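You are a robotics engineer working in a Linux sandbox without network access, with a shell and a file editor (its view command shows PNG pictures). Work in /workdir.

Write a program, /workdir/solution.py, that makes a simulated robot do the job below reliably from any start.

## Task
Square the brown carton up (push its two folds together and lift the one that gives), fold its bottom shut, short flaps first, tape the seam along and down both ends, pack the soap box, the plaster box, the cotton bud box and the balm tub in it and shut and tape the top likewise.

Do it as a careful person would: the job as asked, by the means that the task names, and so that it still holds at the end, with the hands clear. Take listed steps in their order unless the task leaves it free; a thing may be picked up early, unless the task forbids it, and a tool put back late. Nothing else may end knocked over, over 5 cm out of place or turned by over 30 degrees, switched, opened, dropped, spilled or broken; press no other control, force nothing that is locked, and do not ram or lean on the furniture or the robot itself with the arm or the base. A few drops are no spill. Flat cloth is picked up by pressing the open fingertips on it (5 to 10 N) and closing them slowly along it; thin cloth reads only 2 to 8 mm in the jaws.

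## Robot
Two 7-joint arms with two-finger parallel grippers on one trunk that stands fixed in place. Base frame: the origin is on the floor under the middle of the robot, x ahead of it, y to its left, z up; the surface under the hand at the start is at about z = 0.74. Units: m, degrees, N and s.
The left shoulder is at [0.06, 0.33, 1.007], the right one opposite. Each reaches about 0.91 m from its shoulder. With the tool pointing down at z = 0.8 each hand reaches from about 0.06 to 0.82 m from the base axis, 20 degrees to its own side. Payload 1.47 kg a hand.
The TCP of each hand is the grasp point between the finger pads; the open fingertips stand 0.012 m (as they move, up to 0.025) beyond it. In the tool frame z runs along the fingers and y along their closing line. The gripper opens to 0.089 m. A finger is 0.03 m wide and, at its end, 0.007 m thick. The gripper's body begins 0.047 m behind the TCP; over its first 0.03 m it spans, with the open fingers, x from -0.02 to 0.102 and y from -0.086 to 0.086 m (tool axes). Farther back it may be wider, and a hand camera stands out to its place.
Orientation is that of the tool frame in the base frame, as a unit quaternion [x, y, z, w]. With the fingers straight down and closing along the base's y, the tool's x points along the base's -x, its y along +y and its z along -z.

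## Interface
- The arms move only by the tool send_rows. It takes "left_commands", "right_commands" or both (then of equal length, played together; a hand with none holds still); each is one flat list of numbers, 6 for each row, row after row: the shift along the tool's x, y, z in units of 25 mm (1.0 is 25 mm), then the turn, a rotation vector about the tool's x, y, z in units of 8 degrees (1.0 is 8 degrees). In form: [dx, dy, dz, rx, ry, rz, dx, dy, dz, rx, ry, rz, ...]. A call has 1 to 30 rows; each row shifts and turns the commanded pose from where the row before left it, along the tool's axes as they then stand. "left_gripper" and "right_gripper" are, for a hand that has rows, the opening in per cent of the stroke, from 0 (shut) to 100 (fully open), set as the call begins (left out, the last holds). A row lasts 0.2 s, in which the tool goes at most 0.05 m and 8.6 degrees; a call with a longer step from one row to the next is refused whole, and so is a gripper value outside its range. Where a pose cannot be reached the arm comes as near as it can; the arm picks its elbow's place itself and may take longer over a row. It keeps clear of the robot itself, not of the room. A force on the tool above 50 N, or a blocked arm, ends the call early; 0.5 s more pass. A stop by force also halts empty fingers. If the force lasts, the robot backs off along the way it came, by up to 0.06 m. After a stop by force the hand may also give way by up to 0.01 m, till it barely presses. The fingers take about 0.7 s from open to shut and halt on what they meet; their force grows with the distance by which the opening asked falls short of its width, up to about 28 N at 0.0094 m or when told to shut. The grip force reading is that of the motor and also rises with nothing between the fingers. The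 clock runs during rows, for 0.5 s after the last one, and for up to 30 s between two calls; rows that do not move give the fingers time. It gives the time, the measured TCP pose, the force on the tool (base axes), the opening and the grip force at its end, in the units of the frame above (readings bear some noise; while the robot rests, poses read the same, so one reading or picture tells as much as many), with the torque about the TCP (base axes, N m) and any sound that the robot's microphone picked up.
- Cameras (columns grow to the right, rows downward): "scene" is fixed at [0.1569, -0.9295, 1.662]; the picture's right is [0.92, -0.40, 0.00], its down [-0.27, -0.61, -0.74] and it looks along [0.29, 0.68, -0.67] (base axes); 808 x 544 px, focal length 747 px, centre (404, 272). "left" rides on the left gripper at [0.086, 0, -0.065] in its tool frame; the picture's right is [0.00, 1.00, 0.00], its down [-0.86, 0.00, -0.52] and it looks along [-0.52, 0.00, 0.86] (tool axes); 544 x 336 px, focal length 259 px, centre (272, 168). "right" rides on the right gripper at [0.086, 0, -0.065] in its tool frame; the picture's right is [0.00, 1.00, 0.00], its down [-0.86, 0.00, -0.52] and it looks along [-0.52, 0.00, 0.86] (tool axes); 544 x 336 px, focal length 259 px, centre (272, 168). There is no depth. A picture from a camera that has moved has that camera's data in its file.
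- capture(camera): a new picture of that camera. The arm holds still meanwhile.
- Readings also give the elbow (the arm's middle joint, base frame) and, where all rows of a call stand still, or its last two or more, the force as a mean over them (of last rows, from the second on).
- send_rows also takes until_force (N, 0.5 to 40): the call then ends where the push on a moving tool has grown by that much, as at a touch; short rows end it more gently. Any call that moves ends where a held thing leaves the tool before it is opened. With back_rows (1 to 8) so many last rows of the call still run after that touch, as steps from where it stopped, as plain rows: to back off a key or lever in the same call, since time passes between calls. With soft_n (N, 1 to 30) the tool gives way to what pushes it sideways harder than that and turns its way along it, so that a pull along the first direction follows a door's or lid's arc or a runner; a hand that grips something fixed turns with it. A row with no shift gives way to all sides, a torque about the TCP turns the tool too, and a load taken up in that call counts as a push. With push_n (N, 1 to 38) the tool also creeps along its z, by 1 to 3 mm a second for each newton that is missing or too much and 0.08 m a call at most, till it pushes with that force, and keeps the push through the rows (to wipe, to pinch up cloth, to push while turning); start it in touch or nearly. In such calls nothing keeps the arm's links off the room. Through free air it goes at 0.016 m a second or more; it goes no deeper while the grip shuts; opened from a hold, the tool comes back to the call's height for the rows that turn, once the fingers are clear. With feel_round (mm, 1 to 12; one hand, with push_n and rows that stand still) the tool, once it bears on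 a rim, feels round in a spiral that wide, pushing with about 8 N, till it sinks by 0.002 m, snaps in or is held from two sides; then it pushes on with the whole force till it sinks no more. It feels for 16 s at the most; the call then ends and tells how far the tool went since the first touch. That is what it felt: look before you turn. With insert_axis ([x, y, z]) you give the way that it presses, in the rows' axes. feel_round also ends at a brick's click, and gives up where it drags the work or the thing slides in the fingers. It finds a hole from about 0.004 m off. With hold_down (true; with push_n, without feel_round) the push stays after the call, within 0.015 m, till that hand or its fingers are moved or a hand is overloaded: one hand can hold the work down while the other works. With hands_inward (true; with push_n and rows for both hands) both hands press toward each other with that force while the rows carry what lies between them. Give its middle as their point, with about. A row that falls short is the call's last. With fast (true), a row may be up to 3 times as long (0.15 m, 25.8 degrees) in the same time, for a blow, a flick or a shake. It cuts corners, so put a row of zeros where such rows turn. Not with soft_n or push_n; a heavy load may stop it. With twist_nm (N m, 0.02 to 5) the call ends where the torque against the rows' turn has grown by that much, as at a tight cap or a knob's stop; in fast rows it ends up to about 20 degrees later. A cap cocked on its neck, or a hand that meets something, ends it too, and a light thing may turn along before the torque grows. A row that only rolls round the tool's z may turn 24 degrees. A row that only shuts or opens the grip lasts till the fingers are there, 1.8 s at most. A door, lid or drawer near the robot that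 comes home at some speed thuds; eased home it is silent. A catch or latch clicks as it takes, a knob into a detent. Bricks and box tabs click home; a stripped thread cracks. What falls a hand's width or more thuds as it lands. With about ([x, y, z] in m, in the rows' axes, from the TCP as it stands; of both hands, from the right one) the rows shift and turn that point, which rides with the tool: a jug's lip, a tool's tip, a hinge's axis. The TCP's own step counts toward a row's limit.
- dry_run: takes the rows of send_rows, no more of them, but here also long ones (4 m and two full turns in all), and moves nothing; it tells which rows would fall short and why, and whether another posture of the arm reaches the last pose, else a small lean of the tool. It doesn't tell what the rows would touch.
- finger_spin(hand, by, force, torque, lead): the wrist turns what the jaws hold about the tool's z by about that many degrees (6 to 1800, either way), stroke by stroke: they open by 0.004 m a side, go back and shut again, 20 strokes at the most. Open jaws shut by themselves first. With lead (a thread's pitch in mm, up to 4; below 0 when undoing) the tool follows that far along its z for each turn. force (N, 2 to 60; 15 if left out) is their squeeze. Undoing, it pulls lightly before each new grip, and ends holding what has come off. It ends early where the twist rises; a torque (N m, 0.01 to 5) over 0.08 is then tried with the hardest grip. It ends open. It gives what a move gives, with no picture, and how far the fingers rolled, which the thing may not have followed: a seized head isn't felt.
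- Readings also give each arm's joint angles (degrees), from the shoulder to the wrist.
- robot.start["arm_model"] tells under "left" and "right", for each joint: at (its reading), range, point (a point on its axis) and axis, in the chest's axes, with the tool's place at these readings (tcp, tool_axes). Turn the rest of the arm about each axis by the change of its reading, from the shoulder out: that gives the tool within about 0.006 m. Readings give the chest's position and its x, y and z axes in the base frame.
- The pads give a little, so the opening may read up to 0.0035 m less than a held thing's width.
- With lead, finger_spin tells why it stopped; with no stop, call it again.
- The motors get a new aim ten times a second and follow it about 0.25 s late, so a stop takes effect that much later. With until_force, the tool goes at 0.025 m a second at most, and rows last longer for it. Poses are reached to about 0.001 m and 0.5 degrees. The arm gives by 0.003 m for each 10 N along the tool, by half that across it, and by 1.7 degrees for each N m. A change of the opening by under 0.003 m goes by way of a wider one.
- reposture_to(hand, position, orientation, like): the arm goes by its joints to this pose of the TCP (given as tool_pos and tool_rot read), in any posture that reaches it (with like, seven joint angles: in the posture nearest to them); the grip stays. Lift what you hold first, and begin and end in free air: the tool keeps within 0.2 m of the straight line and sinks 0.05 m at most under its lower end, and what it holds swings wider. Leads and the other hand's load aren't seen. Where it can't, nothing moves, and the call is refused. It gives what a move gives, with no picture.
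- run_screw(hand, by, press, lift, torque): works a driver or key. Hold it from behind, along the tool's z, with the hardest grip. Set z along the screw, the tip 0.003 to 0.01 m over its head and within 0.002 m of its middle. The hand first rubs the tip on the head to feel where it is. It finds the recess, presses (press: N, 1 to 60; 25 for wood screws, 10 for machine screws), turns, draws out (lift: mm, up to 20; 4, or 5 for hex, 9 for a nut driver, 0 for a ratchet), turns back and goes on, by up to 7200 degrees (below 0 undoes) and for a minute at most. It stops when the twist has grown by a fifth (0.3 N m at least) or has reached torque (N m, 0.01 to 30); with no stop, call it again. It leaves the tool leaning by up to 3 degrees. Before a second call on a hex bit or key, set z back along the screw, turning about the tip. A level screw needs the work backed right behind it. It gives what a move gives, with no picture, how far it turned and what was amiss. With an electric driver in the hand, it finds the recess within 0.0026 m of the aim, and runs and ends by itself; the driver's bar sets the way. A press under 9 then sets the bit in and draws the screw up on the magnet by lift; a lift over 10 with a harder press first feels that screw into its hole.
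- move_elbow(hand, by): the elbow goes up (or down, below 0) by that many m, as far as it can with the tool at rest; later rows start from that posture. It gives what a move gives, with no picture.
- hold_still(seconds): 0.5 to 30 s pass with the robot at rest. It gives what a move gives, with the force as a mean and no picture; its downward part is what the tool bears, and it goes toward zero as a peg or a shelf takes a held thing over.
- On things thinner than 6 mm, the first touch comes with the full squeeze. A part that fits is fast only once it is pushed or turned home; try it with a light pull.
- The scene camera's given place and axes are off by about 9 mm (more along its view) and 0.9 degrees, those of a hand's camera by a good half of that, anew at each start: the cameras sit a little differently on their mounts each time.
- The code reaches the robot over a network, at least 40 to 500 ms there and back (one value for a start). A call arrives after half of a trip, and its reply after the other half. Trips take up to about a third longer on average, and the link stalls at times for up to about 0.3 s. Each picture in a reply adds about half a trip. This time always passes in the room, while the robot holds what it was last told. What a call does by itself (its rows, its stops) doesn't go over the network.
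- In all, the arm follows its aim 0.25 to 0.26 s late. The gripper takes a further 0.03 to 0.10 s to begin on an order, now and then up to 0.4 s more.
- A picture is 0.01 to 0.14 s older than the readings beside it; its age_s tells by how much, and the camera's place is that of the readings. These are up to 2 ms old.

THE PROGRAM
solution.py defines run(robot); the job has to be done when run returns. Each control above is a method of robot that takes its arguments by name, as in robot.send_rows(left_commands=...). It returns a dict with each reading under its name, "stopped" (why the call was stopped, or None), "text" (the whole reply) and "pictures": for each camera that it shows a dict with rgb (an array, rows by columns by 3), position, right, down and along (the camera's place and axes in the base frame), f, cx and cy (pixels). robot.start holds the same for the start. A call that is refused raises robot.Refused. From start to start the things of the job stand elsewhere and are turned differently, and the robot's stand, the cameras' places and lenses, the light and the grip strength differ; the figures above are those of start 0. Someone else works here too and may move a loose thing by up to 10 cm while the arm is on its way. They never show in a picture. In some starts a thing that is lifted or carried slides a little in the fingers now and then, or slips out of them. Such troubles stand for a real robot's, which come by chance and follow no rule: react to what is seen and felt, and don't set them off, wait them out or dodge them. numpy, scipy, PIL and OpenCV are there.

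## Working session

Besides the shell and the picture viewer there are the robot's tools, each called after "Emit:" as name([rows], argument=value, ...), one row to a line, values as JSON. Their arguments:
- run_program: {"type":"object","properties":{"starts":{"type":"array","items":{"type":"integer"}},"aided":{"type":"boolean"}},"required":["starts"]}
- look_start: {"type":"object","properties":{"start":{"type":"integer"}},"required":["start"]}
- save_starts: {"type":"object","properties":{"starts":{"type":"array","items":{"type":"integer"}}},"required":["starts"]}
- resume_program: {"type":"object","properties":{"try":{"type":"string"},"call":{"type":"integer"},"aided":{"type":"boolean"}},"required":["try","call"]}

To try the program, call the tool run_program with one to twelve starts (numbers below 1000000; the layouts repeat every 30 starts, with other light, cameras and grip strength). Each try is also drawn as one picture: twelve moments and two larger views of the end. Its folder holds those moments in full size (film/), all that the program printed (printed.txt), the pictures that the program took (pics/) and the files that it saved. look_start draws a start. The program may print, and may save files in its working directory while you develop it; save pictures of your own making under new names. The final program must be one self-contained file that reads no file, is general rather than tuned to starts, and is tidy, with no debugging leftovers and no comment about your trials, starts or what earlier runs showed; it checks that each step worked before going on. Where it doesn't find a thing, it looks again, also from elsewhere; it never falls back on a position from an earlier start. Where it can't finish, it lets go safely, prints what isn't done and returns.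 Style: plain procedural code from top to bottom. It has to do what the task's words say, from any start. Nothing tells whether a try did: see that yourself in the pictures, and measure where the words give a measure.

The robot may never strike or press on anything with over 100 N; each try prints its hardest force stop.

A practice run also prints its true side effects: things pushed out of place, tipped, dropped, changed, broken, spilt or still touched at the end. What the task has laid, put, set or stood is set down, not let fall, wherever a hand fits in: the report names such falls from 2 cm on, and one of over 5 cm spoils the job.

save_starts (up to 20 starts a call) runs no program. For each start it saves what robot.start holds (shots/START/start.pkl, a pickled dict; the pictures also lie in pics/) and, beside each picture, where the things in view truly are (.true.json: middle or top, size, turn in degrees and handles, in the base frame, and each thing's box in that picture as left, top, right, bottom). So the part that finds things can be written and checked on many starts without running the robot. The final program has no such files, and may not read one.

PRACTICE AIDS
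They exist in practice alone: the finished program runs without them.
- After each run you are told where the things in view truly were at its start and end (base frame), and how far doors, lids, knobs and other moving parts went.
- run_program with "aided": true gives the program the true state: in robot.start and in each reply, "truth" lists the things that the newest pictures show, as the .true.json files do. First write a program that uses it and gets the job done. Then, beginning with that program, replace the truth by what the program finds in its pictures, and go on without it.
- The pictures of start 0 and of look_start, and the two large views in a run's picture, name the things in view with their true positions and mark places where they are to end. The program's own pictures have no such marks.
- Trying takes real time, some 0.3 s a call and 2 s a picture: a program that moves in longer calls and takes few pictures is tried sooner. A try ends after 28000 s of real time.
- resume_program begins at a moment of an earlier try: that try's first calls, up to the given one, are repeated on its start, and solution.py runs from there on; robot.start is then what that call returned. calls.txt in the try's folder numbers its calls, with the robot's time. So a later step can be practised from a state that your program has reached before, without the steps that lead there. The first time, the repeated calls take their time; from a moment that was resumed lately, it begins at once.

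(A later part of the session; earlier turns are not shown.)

View /workdir/tmp/m.png

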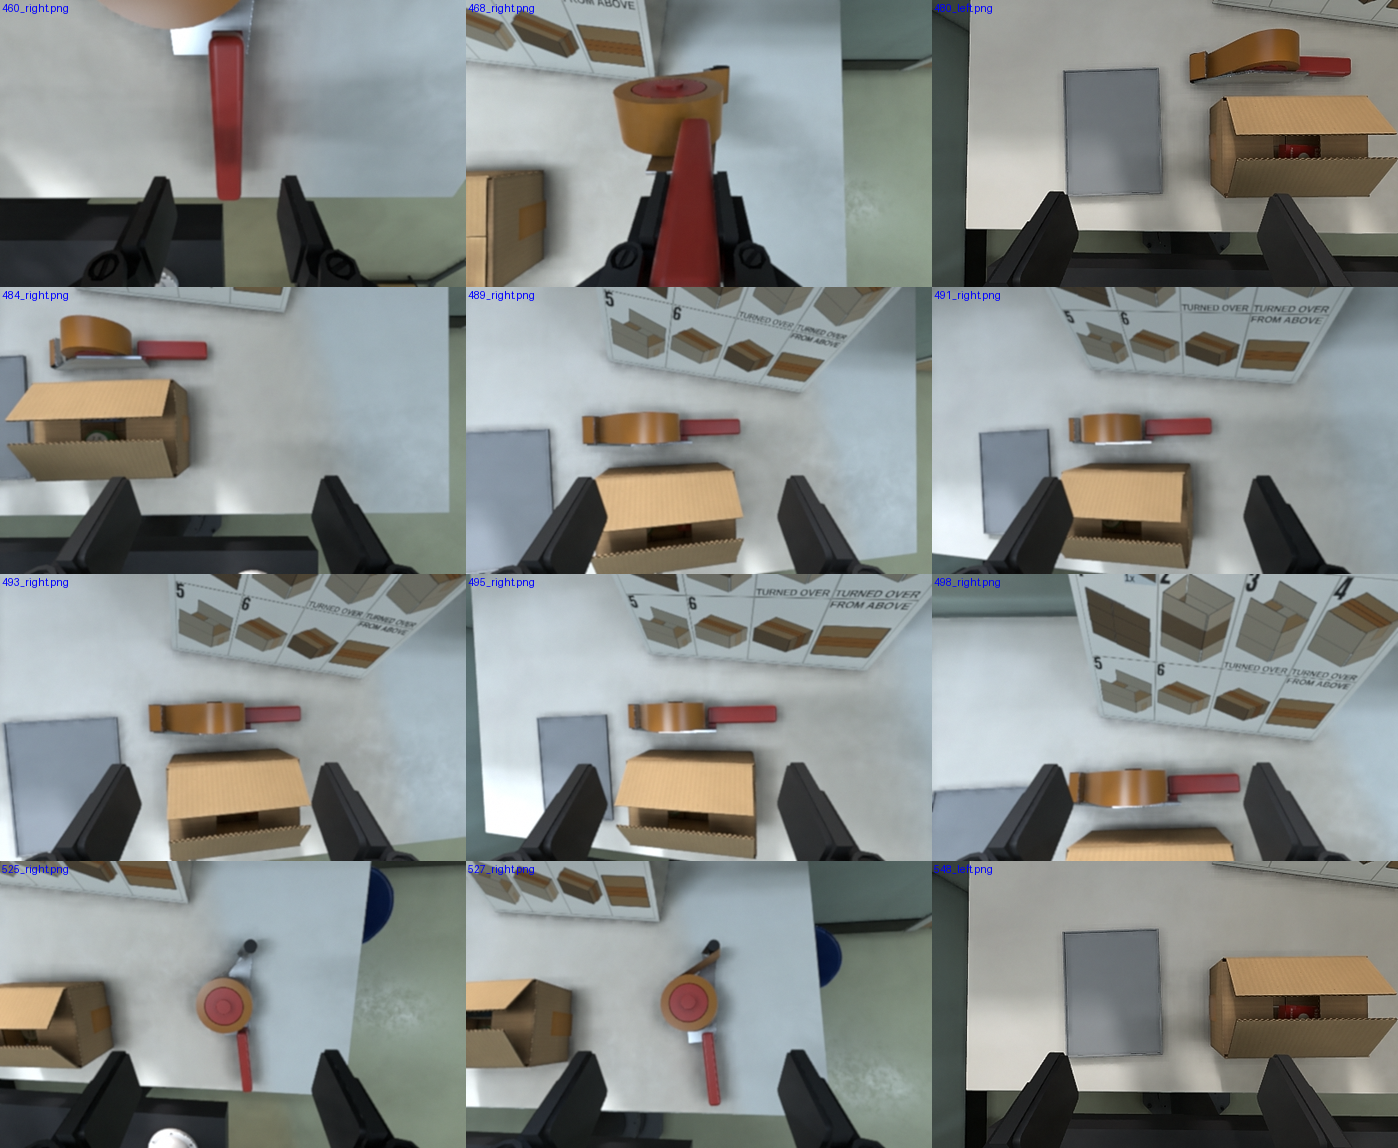

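```bash
cd /workdir && cat dev/proxy2.py; cat dev/lg.sh; sed -n 1,45p src/c_steps.py; sed -n 114,142p src/c_steps.py
```

```text
# ---- practice-only wrapper: records and logs replies, replays them when resuming ----
import pickle as _pk, builtins as _bi, traceback as _tb, sys as _sys
_LOG=open('log.txt','w'); _TR={}
def dbg(*a): _bi.print(*a,file=_LOG); _LOG.flush()
def _f(p,k=1): return ','.join('%.0f'%(x*k) for x in p)
_NAMES=['%s wall'%n for n in ('left','right','front','back')]+['%s %s flap'%(n,e) for e in ('bottom','top') for n in ('left','right','front','back')]
def _better(b,T):
    if not b: return b
    for e in ('bottom','top'): b[e]=[T.get('brown carton %s %s flap'%(n,e),{}).get('now',0) for n in ('left','right','front','back')]
    idx=[];P=[]
    for k,n in enumerate(_NAMES):
        t=T.get('brown carton'+('' if n=='front wall' else ' '+n))
        if t: idx.append(k); P.append(t['centre'])
    if len(idx)<3: return b
    def mk(p): u=turn(Z,p[3])@Y; return dict(b,mid=p[:3],u=u,v=np.cross(u,Z))
    p=np.array([*b['mid'],-np.degrees(np.arctan2(b['u'][0],b['u'][1]))]); f=lambda p:(np.array([x.mean(0) for x in carton_shape(mk(p))])[idx]-P).ravel()
    r=f(p); J=np.column_stack([f(p+d)-r for d in np.eye(4)*1e-3])*1e3
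    return mk(p-np.linalg.lstsq(J,r,rcond=None)[0])
def _truth(T):
    o=[]; D={t['name']:t for t in T}
    try:
        b=_better(true_box(D),D)
        if b: o.append('B[%s] y%.0f W%.0f %s s%s l%s'%(_f(b['mid'],1000),np.degrees(np.arctan2(b['v'][1],b['v'][0])),b['angle'],b['stance'][:2],_f(b['short']),_f(b['long'])))
    except NameError: pass
    return ' '.join(o),D
class _Proxy:
    def __init__(s,robot,src,n):
        s.r=robot; s.Refused=robot.Refused; s.n=n; s.i=0; s.f=open('rec.pkl','wb'); s.old=[]
        if src:
            with open(src,'rb') as f:
                try:
                    while True: s.old.append(_pk.load(f))
                except EOFError: pass
            s.start=s.old.pop(0)
        else: s.start=robot.start
        _pk.dump(s.start,s.f); s.warned=0; s.last={}
    def __getattr__(s,name):
        def call(**kw):
            if _STOP and s.i>_N+170: raise _End()
            s.i+=1; globals()['CALL']=s.i; name_=name
            fr=[(f.name,f.lineno) for f in _tb.extract_stack()[:-1] if 'solution' in f.filename]
            fr=[f for f in fr if f[0] not in ('run','go','play','sweep','shift','photo','g','<listcomp>','<lambda>','attempt')]
            if s.i<=s.n:
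                nm,k,rep=s.old[s.i-1][:3]
                same=nm==name and k.keys()==kw.keys() and all((np.shape(k[a])==np.shape(kw[a]) and np.allclose(k[a],kw[a],atol=0.06 if a!='like' else 3)) if not isinstance(k[a],str) else k[a]==kw[a] for a in k)
                if not same and s.warned<3: s.warned+=1; _bi.print('REPLAY MISMATCH at call',s.i,nm,name)
                kw=k; name_=nm
            else:
                try: rep=getattr(s.r,name)(**kw)
                except s.Refused as e: rep=('refused',str(e))
            keep={k:S[k] for k in ('box','held','work','mount','home') if k in S}
            _pk.dump((name_,kw,rep,fr,keep),s.f); s.f.flush()
            where='>'.join(f[0] for f in fr[-2:])+':%d'%(fr[-1][1] if fr else 0)
            if isinstance(rep,tuple): dbg('#%d'%s.i,where,'REFUSED',rep[1]); raise s.Refused(rep[1])
            tr,D=_truth(rep.get('truth',[])); _TR.update(D); line='#%d %s'%(s.i,where)
            if name_=='capture': line+=' PIC '+kw['camera']
            else:
                line+=' t%.0f'%rep['time_s']
                for h in HANDS:
                    F=rep[h+'_contact_force']
                    if h+'_commands' in kw or kw.get('hand')==h or norm(F)>2.5: line+=' %s[%s] F[%s] w%.0f'%(h[0].upper(),_f(rep[h+'_tool_pos'],1000),_f(F),1000*rep[h+'_width'])
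                if name_=='reposture_to': line+=' q'+_f(rep[kw['hand']+'_joint angles'])
            if tr!=s.last.get('B'): line+=' '+tr; s.last['B']=tr
            for n,t in D.items():
                if n in GOODS or n=='red tape gun':
                    x='%s[%s] y%.0f t%.0f'%(n.split()[-2][:3],_f(t['centre'],1000),t['yaw'],t['tilt']); o=s.last.get(n)
                    if o is None or (norm(np.array(t['centre'])-o)>.0025 and (name_=='capture' or n in GOODS or 'roll' not in where)): line+=' '+x; s.last[n]=np.array(t['centre'])
            if 'heard' in rep['text']: line+=' <%s>'%rep['text'].split('heard:')[-1].split('\n')[0].strip()
            if rep['stopped']: line+=' STOP '+rep['stopped'][11:70]
            if 'out of reach' in rep['text']: line+=' SHORT '+[l for l in rep['text'].split('\n') if 'out of reach' in l][0][:200]
            dbg(line)
            return rep
        return call
_rs=roller_state
def roller_state(box,lean):
    st=_rs(box,lean); dbg('      b%.0f s%.0f h%.0f v%.0f f%.1f a%.0f'%(lean,st['s']*1e3,st['height']*1e3,st['aside']*1e3,norm(st['force']),st['angle'])); return st
def _box(b): return 'B[%s] y%.0f W%.0f %s f%s'%(_f(b['mid'],1000),np.degrees(np.arctan2(b['v'][1],b['v'][0])),b['angle'],b['stance'][:2],_f(b[upper_end(b)]))
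def _pose(g): return '[%s] y%.0f up%s'%(_f(g[0],1000),np.degrees(np.arctan2(g[1][1,0],g[1][0,0])),_f(g[1][2],10))
def _wrap(name,show):
    f=globals()[name]
    def g(*a,**k):
        r=f(*a,**k); dbg('   =%s'%name[:6],show(r,*a) if r is not None or name=='see_held_gun' else None,'q%s'%S.get('q')); return r
    globals()[name]=g
_wrap('carton_in',lambda r,*a:_box(r)); _wrap('gun_in',lambda r,*a:_pose(r)); _wrap('good_in',lambda r,*a:_pose(r))
_wrap('calibrate',lambda r,*a:_box(r)+' '+' '.join(_f(m[:3],1000)+'/'+_f(m[3:],10) for m in S['mount'].values()))
_wrap('see_held_gun',lambda r:str(r)+' roller %s tau %.0f grip %s'%(_f(S['held'][0]+S['held'][1]@ROLLER,1000),np.degrees(np.arctan2(S['held'][1][2,0],S['held'][1][0,0])),_f(S['held'][1].T@([0,0,.0245]-S['held'][0]),1000)))
_wrap('taped',lambda r,*a:r)
_play=play
def play(paths,widths=None,**o):
    if _DROP and globals().get('CALL',0)+1==_DROP[0]:
        h=_DROP[2] if len(_DROP)>2 else list(S['holding'])[0]; k=_DROP[1]; w=reading(h,'width')
        _play({a:p[:k] for a,p in paths.items()})
        p=(paths[h][k:]+paths[h][-1:]*8)[:2]; p+=[shifted(p[-1],Z*.02*min(i,3)) for i in range(1,8)]
        try: note(S['robot'].send_rows(**{h+'_commands':commands(S[h],p),h+'_gripper':float(min(100,(w+(.05 if w<.03 else .012))/.00089))}))
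        finally: S[h]=measured(h)
        return _play({h:[S[h]]*5},{h:0})
    return _play(paths,widths,**o)
def print(*a): _bi.print('#%s'%globals().get('CALL'),*a); dbg('   !!',*a)
class _End(Exception): pass
if _STOP:
    _sf=globals()[_STOP]
    def _stop(*a,**k):
        r=_sf(*a,**k)
        if globals().get('CALL',0)>_N+2: raise _End()
        return r
    globals()[_STOP]=_stop
_run=run
def run(robot):
    try: _run(_Proxy(robot,_SRC,_N))
    except _End: _bi.print('stopped early')
    except Exception: _bi.print(_tb.format_exc()[-700:]); dbg(_tb.format_exc()[-300:])
    _bi.print('calls',globals().get('CALL'))
#!/bin/bash
# lg.sh try from to [width] [grep]: compact log
awk -v a=$2 -v b=$3 '/^#/{n=substr($1,2)+0} n>=a&&n<=b' /workdir/runs/$1/log.txt | sed -e 's/tape_seam>roll:[0-9]* //; s/shut_and_tape>//; s/approach_carton>see_carton:[0-9]* //; s/ s90,90 l90,90//; s/ snan,nan lnan,nan//; s/-0,/0,/g; s/,-0\]/,0]/g' | awk '/^#/{printf "\n%s",$0;next}{gsub(/^ +/," ");printf "%s",$0}' | grep -E "${5:-.}" | cut -c1-${4:-200}; echo
# ---------------------------------------------------------------- the carton

def approach_carton(poses_at, wrist=None, widths=None, others=()):
    """Bring the hands to poses over the carton and look, till the carton stays where it was seen."""
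    for _ in range(4):
        box = S["box"]
        if wrist:
            rise()
            for hand, pose in poses_at(box).items():
                swing(hand, shifted(pose, Z * max(0, 1.0 - pose[0][2])), wrist)
        go(poses_at(box), rows=4, widths=widths)
        wrist, seen = None, see_carton(poses_at(box), others)
        if norm(seen["mid"] - box["mid"]) < 0.025 and seen["u"] @ box["u"] > cos(8):
            return seen
    raise Trouble("the carton does not stay in its place")


def look_down(hand, x, y, height=0.45, lean=0):
    """A view of a place on the table from high above, with the fingers open."""
    rise([hand])
    swing(hand, camera_pose(np.array([x, y, TABLE]), turn(Y, lean) @ -Z, height, -X), CAMERA_FAR)
    grip(hand, STROKE)
    return photo(hand)


def survey():
    """Find the flat carton, learn from it how the cameras sit, and pick the place to work at."""
    for x in (0.47, 0.56, 0.42):
        S["mount"] = {hand: np.zeros(6) for hand in HANDS}
        views = [look_down("right", x, -0.17), look_down("left", x, 0.26)]
        flat = {"u": Y, "v": X, "angle": 2.0, "stance": "lying", "bottom": np.zeros(4), "top": np.zeros(4)}
        box = carton_in(views[:1], [{**flat, "mid": spot} for spot in blobs(views[0], coloured(views[0], "card"), TABLE + 0.007)], 42, 0.03)
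        if box:
            go({hand: camera_pose(box["mid"] + 0.17 * side * Y, -Z, 0.38, turn(Z, -70 * side) @ -X) for hand, side in SIDES.items()})
            box = calibrate(views + [photo(hand) for hand in HANDS], box)
        if box:
            x, y = front_wall(box)[:2]
            S.update(box=box, work=np.array([max(0.405, x - 0.087), max(-0.135, y - 0.155), TABLE]))
            S.update(back=np.array([x + 0.185, y - 0.05, TABLE]), shelf=np.array([x + 0.19, y - 0.235, 1.245]))
            S["leaflet"] = board(leaning(S["back"], 0), 0.27)
            S["home"] = (np.array([x + 0.08, y - 0.40, TABLE + GUN_HALF]), np.eye(3))
            return
    raise Trouble("the flat carton is not to be seen")


def at_ends(point, u, tilt, reach):
    """Both hands with their fingertips on the end walls, reach from the point, swung by tilt about u."""
    down = turn(u, tilt) @ -Z
    return {hand: place(point + side * reach * u, tool_axes(-side * cos(38) * u + sin(38) * down, -down), [0.015, 0, tip_length(0.056)])
            for hand, side in SIDES.items()}


def over_ends(box):
    return at_ends(np.array([box["mid"][0], box["mid"][1], 0.97]), box["u"], 0, 0.20)


def work_spot(stance):
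    """Where the carton is to stand: within reach of both hands, and clear of the tape gun."""
    x, y = S["work"][:2]
    x, y = {"bottom up": (x, y), "lying": (x - 0.02, y + 0.04), "upright": (x, -0.085)}[stance]
    return np.array([x, max(y, S["home"][0][1] + 0.235), TABLE])


def in_place(box):
    return box["stance"] == S["stance"] and norm((box["mid"] - work_spot(S["stance"]))[:2]) < 0.03 and box["u"] @ Y > cos(13)


def approach_work(*arguments, **options):
    box = approach_carton(*arguments, **options)
    if not in_place(box):
        raise Trouble("the carton has left the place of work")
    return box
```

```bash
cd /workdir && sed -n '/^def carton_shape/,/^def leaning/p;/^def good_shape/,/^def [a-z_]*(/p' src/b_see.py | head -90; grep -n "^def " src/b_see.py | tr '\n' ' '; sed -n '/^def good_in/,/^def leaflet_in/p' src/b_see.py; cat dev/stray.py
```

```text
def carton_shape(box):
    """The four walls, then the bottom's and the top's flaps, each in the order left, right, front, back."""
    u, angle = box["u"], box["angle"]
    roll = turn(u, STANCES[box["stance"]])
    up, back = roll @ box["v"], roll @ Z
    across, left = sin(angle) * back - cos(angle) * u, sin(angle) * u + cos(angle) * back
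    walls = [(0.11 * u, 0.075 * across, left, 0.047), (-0.11 * u, 0.075 * across, -left, 0.047),
             (-0.075 * across, 0.11 * u, -back, 0.051), (0.075 * across, 0.11 * u, back, 0.051)]
    parts = [slab(box["mid"] + at - half - 0.0505 * up, 2 * half, 0.101 * up, 0.003 * out) for at, half, out, _ in walls]
    for end, flaps in ((-up, box["bottom"]), (up, box["top"])):
        for (at, half, out, hinge), fold in zip(walls, flaps):
            half, face = half - 0.004 * unit(half), cos(fold) * out + sin(fold) * end
            corner = box["mid"] + at + hinge * end + 0.0015 * (out - face) - half
            parts.append(slab(corner, 2 * half, FLAP * (cos(fold) * end - sin(fold) * out), 0.003 * face))
    return parts


def gun_shape(gun, names=("handle", "roll", "roller")):
    """The named parts of the tape gun."""
    if "gun parts" not in S:
        handle = [slab([-0.1525, -0.0275, -0.0155] + 0.003 * (1 - e), *np.diag([0.129, 0.021, 0.031] - 0.006 * (1 - e))) for e in np.eye(3)]
        S["gun parts"] = {"handle": np.vstack(handle), "roll": drum(GUN_HUB, 0.054, 0.025), "roller": drum(ROLLER, ROLLER_R, 0.028)}
    return [gun[0] + S["gun parts"][name] @ gun[1].T for name in names]


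def gun_seen(view, names, gun):
    """The named parts of the tape gun, less what its side plate hides of them in a view."""
    eye = (view["position"] - gun[0]) @ gun[1]
    if unit(eye)[2] > -0.6:
        return gun_shape(gun, names)
    bare = {"handle": (-1, [-0.038, 1, 1]), "roll": ([-1, 0.024, -1], 1), "roller": (-1, 1)}
    shadows = [eye + (part - eye) * (eye[2] + GUN_HALF) / (eye[2] - part[:, 2:]) for part in gun_shape((0, np.eye(3)), names)]
    return [gun[0] + np.clip(shadow, *bare[name]) @ gun[1].T for name, shadow in zip(names, shadows)]


def good_shape(name, good):
def good_shape(name, good):
    size = np.array(GOODS[name])
    size = np.array(GOODS[name])
    part = drum(np.zeros(3), size[0] / 2, size[2] / 2) if name == "balm tub" else slab(-size / 2, *np.diag(size))
    part = drum(np.zeros(3), size[0] / 2, size[2] / 2) if name == "balm tub" else slab(-size / 2, *np.diag(size))
    return [good[0] + part @ good[1].T]
    return [good[0] + part @ good[1].T]




def leaning(foot, yaw):
def leaning(foot, yaw):
6:def slab(origin, *edges): 10:def drum(middle, radius, half): 15:def carton_shape(box): 32:def gun_shape(gun, names=("handle", "roll", "roller")): 40:def gun_seen(view, names, gun): 50:def good_shape(name, good): 56:def leaning(foot, yaw): 61:def drawings(leaflet): 68:def board(leaflet, half): 73:def nudge_pose(pose, by): 77:def upper_end(box): 81:def folded(box, *angles): 86:def nudge_box(box, by): 96:def photo(hand): 109:def coloured(view, name): 114:def evidence(own, unknown=False): 119:def camera(view): 125:def project(view, points): 131:def blobs(view, mask, height): 139:def silhouette(view, parts): 146:def outline(view, parts): 166:def edges(field, at, normals, reach): 178:def fit(sights, nudge, guess, spread): 210:def locate(sights, nudge,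 guesses, spread, least): 224:def carton_sights(views): 229:def carton_in(views, boxes, least, reach=0.12): 236:def see_carton(hands, others=()): 246:def calibrate(views, box): 258:def far_flap_down(view, box): 266:def taped(view, box): 283:def leaflet_in(view): 292:def resting(view, mask, shape, anchor, tilts, floor): 302:def leeway(views): 307:def gun_in(views, guesses): 322:def gun_guesses(view, tilts, floor=TABLE): 326:def held(seat): 332:def see_held_gun(): 350:def good_evidence(view, name): 358:def good_in(views, name, floor=TRAY_TOP, tilts=(np.eye(3), turn(Y, 90), turn(X, 90))): def good_in(views, name, floor=TRAY_TOP, tilts=(np.eye(3), turn(Y, 90), turn(X, 90))):
    """One of the goods, resting at about the floor's height with one of the tilts."""
    sights = [(view, good_evidence(view, name), lambda good: good_shape(name, good)) for view in views]
    guesses = resting(views[0], sights[0][1] > 0, sights[0][2], np.zeros(3), tilts, floor)
    return locate(sights, nudge_pose, [good for good in guesses if good[1][1].sum() > 0], leeway(views), 14 * len(views))


# stray.py: kinematic trial of the recoveries for many fallen poses
import sys,time; sys.argv,args=['x'],sys.argv[1:]
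exec(open('/workdir/dev/fake.py').read().split("if __name__")[0])
S=G['S']; X,Y,Z=np.eye(3); turn=G['turn']
class Stop(Exception): pass
def trial(c,stance,name,pose,leaf):
    setup(c); r=Fake(c,8); S.clear()
    S.update({"robot": r, "now": r.start, "heard": [], "white": {}, "holding": {}, "way out": {h: [] for h in G['HANDS']},"astray": name, "stance": stance, "rolled": False, "strips": [], "packed": {},"reached":[]})
    S.update({h:G['measured'](h) for h in G['HANDS']}); x,y=c
    S.update(work=A([max(0.405, x - 0.087), max(-0.135, y - 0.155), .74]), back=A([x + 0.185, y - 0.05, .74]),shelf=A([x+.19,y-.235,1.245]),home=(A([x+.06,y-.41,.769]),turn(Z,5)))
    r.obs['shelf']=(A([x+.39,y-.72,1.44]),np.eye(3),A([.2,.515,.195]))
    L=G['leaning'](A([x+leaf[0],y+leaf[1],.74]),leaf[2]); S['leaflet']=G['board'](L,.21); G['leaflet_in']=lambda v:L; r.obs['leaflet']=(L[0]+L[1]@[.16,0,-.003],L[1],A([.16,.21,.003]))
    mid=G['work_spot'](stance)+Z*G['MIDDLE'][stance]; S['box']=dict(mid=mid,u=Y,v=X,angle=90.,stance=stance,bottom=A([90.]*4) if stance=='upright' else A([86,86,53,53.]),top=A([86,86,53,53.]) if stance=='upright' and name=='tape gun' else np.zeros(4))
    PC=np.vstack(G['carton_shape'](S['box'])); r.obs['carton']=((PC.min(0)+PC.max(0))/2,np.eye(3),(PC.max(0)-PC.min(0))/2)
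    thing=(A([mid[0]+pose[0][0],mid[1]+pose[0][1],pose[0][2]]),pose[1])
    parts=G['gun_shape'](thing) if name=='tape gun' else G['good_shape'](name,thing)
    P=np.vstack(parts); P=np.vstack([P]+[(p+p.mean(0))/2 for p in parts]); at=P-mid
    if G['distances'](P).min()<.002 or ((abs(at[:,0])<.08)&(abs(at[:,1])<.115)).any() or thing[0][0]<c[0]-.16: return None
    if args[0]=='leaf' and G['distances'](P).min()>.03: return None
    S['leaflet']=G['board'](G['leaning'](S['back'],0),.27); n=[0]; did=[]
    def find_stray(hand,nm,near):
        n[0]+=1
        if n[0]>1: raise Stop()
        G['photo']=lambda h:0; G['gun_guesses']=lambda *a:[]; G['gun_in']=lambda *a:thing; G['good_in']=lambda *a:thing
        t=O['find_stray'](hand,nm,thing[0]); G['good_in']=lambda *a:None; return t
    G['find_stray']=find_stray; G['good_in']=lambda *a:None
    def seize(hand,point,closings,width,*how):
        G['reading']=lambda h,nm: width if nm=='width' else O['reading'](h,nm)
        ok=O['seize'](hand,point,closings,width,*how)
        if ok: did.append('seize')
        return ok
    def shove(*a): did.append('shove'); p=S[a[0]][0]; return O['shove'](*a)
    G['seize'],G['shove']=seize,shove
    try: (G['fetch_gun'](mid) if name=='tape gun' else G['fetch_good'](name,mid)); did.append('handy')
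    except Stop: pass
    except G['Trouble'] as t: did.append('FAIL '+str(t)[:30])
    return ' '.join(did),' '.join(str(k)[-24:]+':'+','.join('%s=%d'%x for x in v.items()) for k,v in r.bad.items())
O={k:G[k] for k in ('seize','shove','reading','find_stray')}
if args[0]=='211':
    print(trial((.371,-.055),'bottom up','tape gun',([.609-.405,-.3+.135,.767],turn(Z,-85)@turn(X,180)),eval(args[1]))); sys.exit()
rng=np.random.default_rng(int(args[1])); k=0
while k<int(args[2]):
    c=(rng.choice([.371,.421,.471,.521,.571]),rng.choice([-.055,-.005,.045])); yaw=rng.uniform(-180,180)
    if args[0] in('gun','leaf'):
        name='tape gun'; stance=rng.choice(['bottom up','upright']); kind=rng.choice(['up','down','rollup','rolldown'],p=[.4,.3,.15,.15]); p=[rng.uniform(-.05,.25),rng.uniform(-.42,.25)]
        if args[0]=='leaf': p=[rng.uniform(.12,.36),rng.uniform(-.3,.25)]
        if rng.random()<.7: yaw=rng.choice([-90,90,0])+rng.normal(0,25)
        R={'up':np.eye(3),'down':turn(X,180),'rollup':turn(Y,-22)@turn(X,-90),'rolldown':turn(Y,-7)@turn(X,90)}[kind]; z={'up':.769,'down':.769,'rollup':.789,'rolldown':.785}[kind]
    else:
        name=rng.choice(list(G['GOODS'])); stance='upright'; kind=rng.choice(['flat','edge','end'],p=[.5,.3,.2]); p=[rng.uniform(-.1,.2),rng.uniform(-.1,.25)]
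        R={'flat':np.eye(3),'edge':turn(Y,90),'end':turn(X,90)}[kind]; z=.74+np.abs(R[2])@G['GOODS'][name]/2
    t0=time.time(); o=trial(c,stance,name,([*p,z],turn(Z,yaw)@R),(rng.uniform(.195,.28),rng.uniform(-.1,-.04),rng.uniform(-10,10)))
    if o: k+=1; print('c%.2f,%.2f %s %s %s at %.2f,%.2f y%.0f: %s | %s (%.0fs)'%(*c,stance[:2],name[:4],kind,*p,yaw,*o,time.time()-t0),flush=True)
```

```bash
cd /workdir && bash dev/lg.sh 075_start211 0 400 170 'seize|set_down|draw_out' | head -40; sed -n 1,14p src/b_see.py; cat tmp/ed.py
```

```text
#29 seize>grip:263 t479 R[622,-236,779] F[-1,1,0] w22
#30 seize>draw_out:1496 t482 R[621,-238,878] F[0,0,-4] w22 tap[609,-301,865] y-85 t176
#31 seize>draw_out:1496 t485 R[620,-318,879] F[0,0,-5] w22 B[407,-131,866] y-1 W88 bo tap[609,-381,867] y-85 t176
#32 seize>draw_out:1496 t489 R[496,-317,877] F[0,-1,-4] w22 B[403,-131,866] y-3 W88 bo tap[484,-381,865] y-85 t176
#33 fetch_gun>set_down:1544 t492 R[497,-317,1135] F[0,-1,-4] w22 tap[490,-380,1118] y-87 t158
#34 fetch_gun>set_down:1544 t493 R[497,-316,1134] F[-1,0,-4] w22
#35 fetch_gun>set_down:1544 t495 R[480,-409,1134] F[0,0,-4] w22 tap[460,-470,1118] y-100 t158
#36 fetch_gun>set_down:1544 t497 R[464,-503,1134] F[0,0,-3] w22 B[403,-131,866] y-3 W88 bo snan,90 l90,90 tap[431,-557,1118] y-112 t157
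#37 fetch_gun>set_down:1545 t500 R[462,-505,913] F[0,1,-3] w22 tap[424,-557,901] y-110 t176
#38 fetch_gun>set_down:1546 t506 R[463,-506,782] F[0,0,-5] w22 tap[425,-558,771] y-110 t176
#39 fetch_gun>set_down:1547 t507 R[463,-506,783] F[-1,0,-2] w22
#41 fetch_gun>set_down:1549 t511 R[463,-505,863] F[0,0,-1] w47
#42 set_down>rise:304 t513 R[463,-506,1060] F[0,1,-1] w47
#61 seize>grip:263 t562 R[464,-506,782] F[-1,0,0] w22 tap[425,-560,769] y-110 t179
#62 seize>draw_out:1496 t566 R[464,-508,882] F[0,0,-5] w22 tap[426,-562,869] y-110 t179
#63 seize>draw_out:1496 t566 R[464,-508,882] F[0,0,-5] w22
#64 seize>draw_out:1496 t567 R[464,-508,882] F[-1,0,-4] w22
#65 fetch_gun>set_down:1544 t569 R[464,-508,960] F[0,-1,-4] w22 tap[431,-564,943] y-111 t158
#66 fetch_gun>set_down:1544 t570 R[464,-508,960] F[0,0,-4] w22
#67 fetch_gun>set_down:1544 t572 R[465,-506,960] F[-1,1,-5] w22 tap[411,-534,930] y-141 t158
#68 fetch_gun>set_down:1544 t574 R[463,-506,960] F[0,0,-4] w22 tap[408,-495,923] y-177 t158
#69 fetch_gun>set_down:1545 t576 R[464,-507,912] F[-1,0,-4] w22 tap[400,-490,899] y180 t180
#70 fetch_gun>set_down:1546 t582 R[466,-509,783] F[0,0,-4] w22 tap[402,-491,769] y180 t180
#71 fetch_gun>set_down:1547 t584 R[465,-509,783] F[0,0,-3] w22
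#73 fetch_gun>set_down:1549 t587 R[463,-506,862] F[0,0,0] w47
#74 set_down>rise:304 t590 R[464,-506,1059] F[0,1,0] w47



# ---------------------------------------------------------------- shapes
# A shape is a list of convex parts, each an array of its corners.

def slab(origin, *edges):
    return origin + np.array(list(product((0, 1), repeat=3))) @ np.array(edges)


def drum(middle, radius, half):
    ring = middle + radius * np.column_stack([cos(np.arange(0, 360, 15)), sin(np.arange(0, 360, 15)), np.zeros(24)])
    return np.vstack([ring - Z * half, ring + Z * half])


"""tiny edit helpers"""
class Ed:
    def __init__(s,p): s.p='/workdir/'+p; s.s=open(s.p).read()
    def sub(s,a,b,all=False):
        assert s.s.count(a)==1 or (all and s.s.count(a)),(s.s.count(a),a)
        s.s=s.s.replace(a,b); return s
    def block(s,start,end,new):
        i=s.s.index(start); j=s.s.index(end,i) if end else len(s.s); s.s=s.s[:i]+new+s.s[j:]; return s
    def save(s): open(s.p,'w').write(s.s)
```

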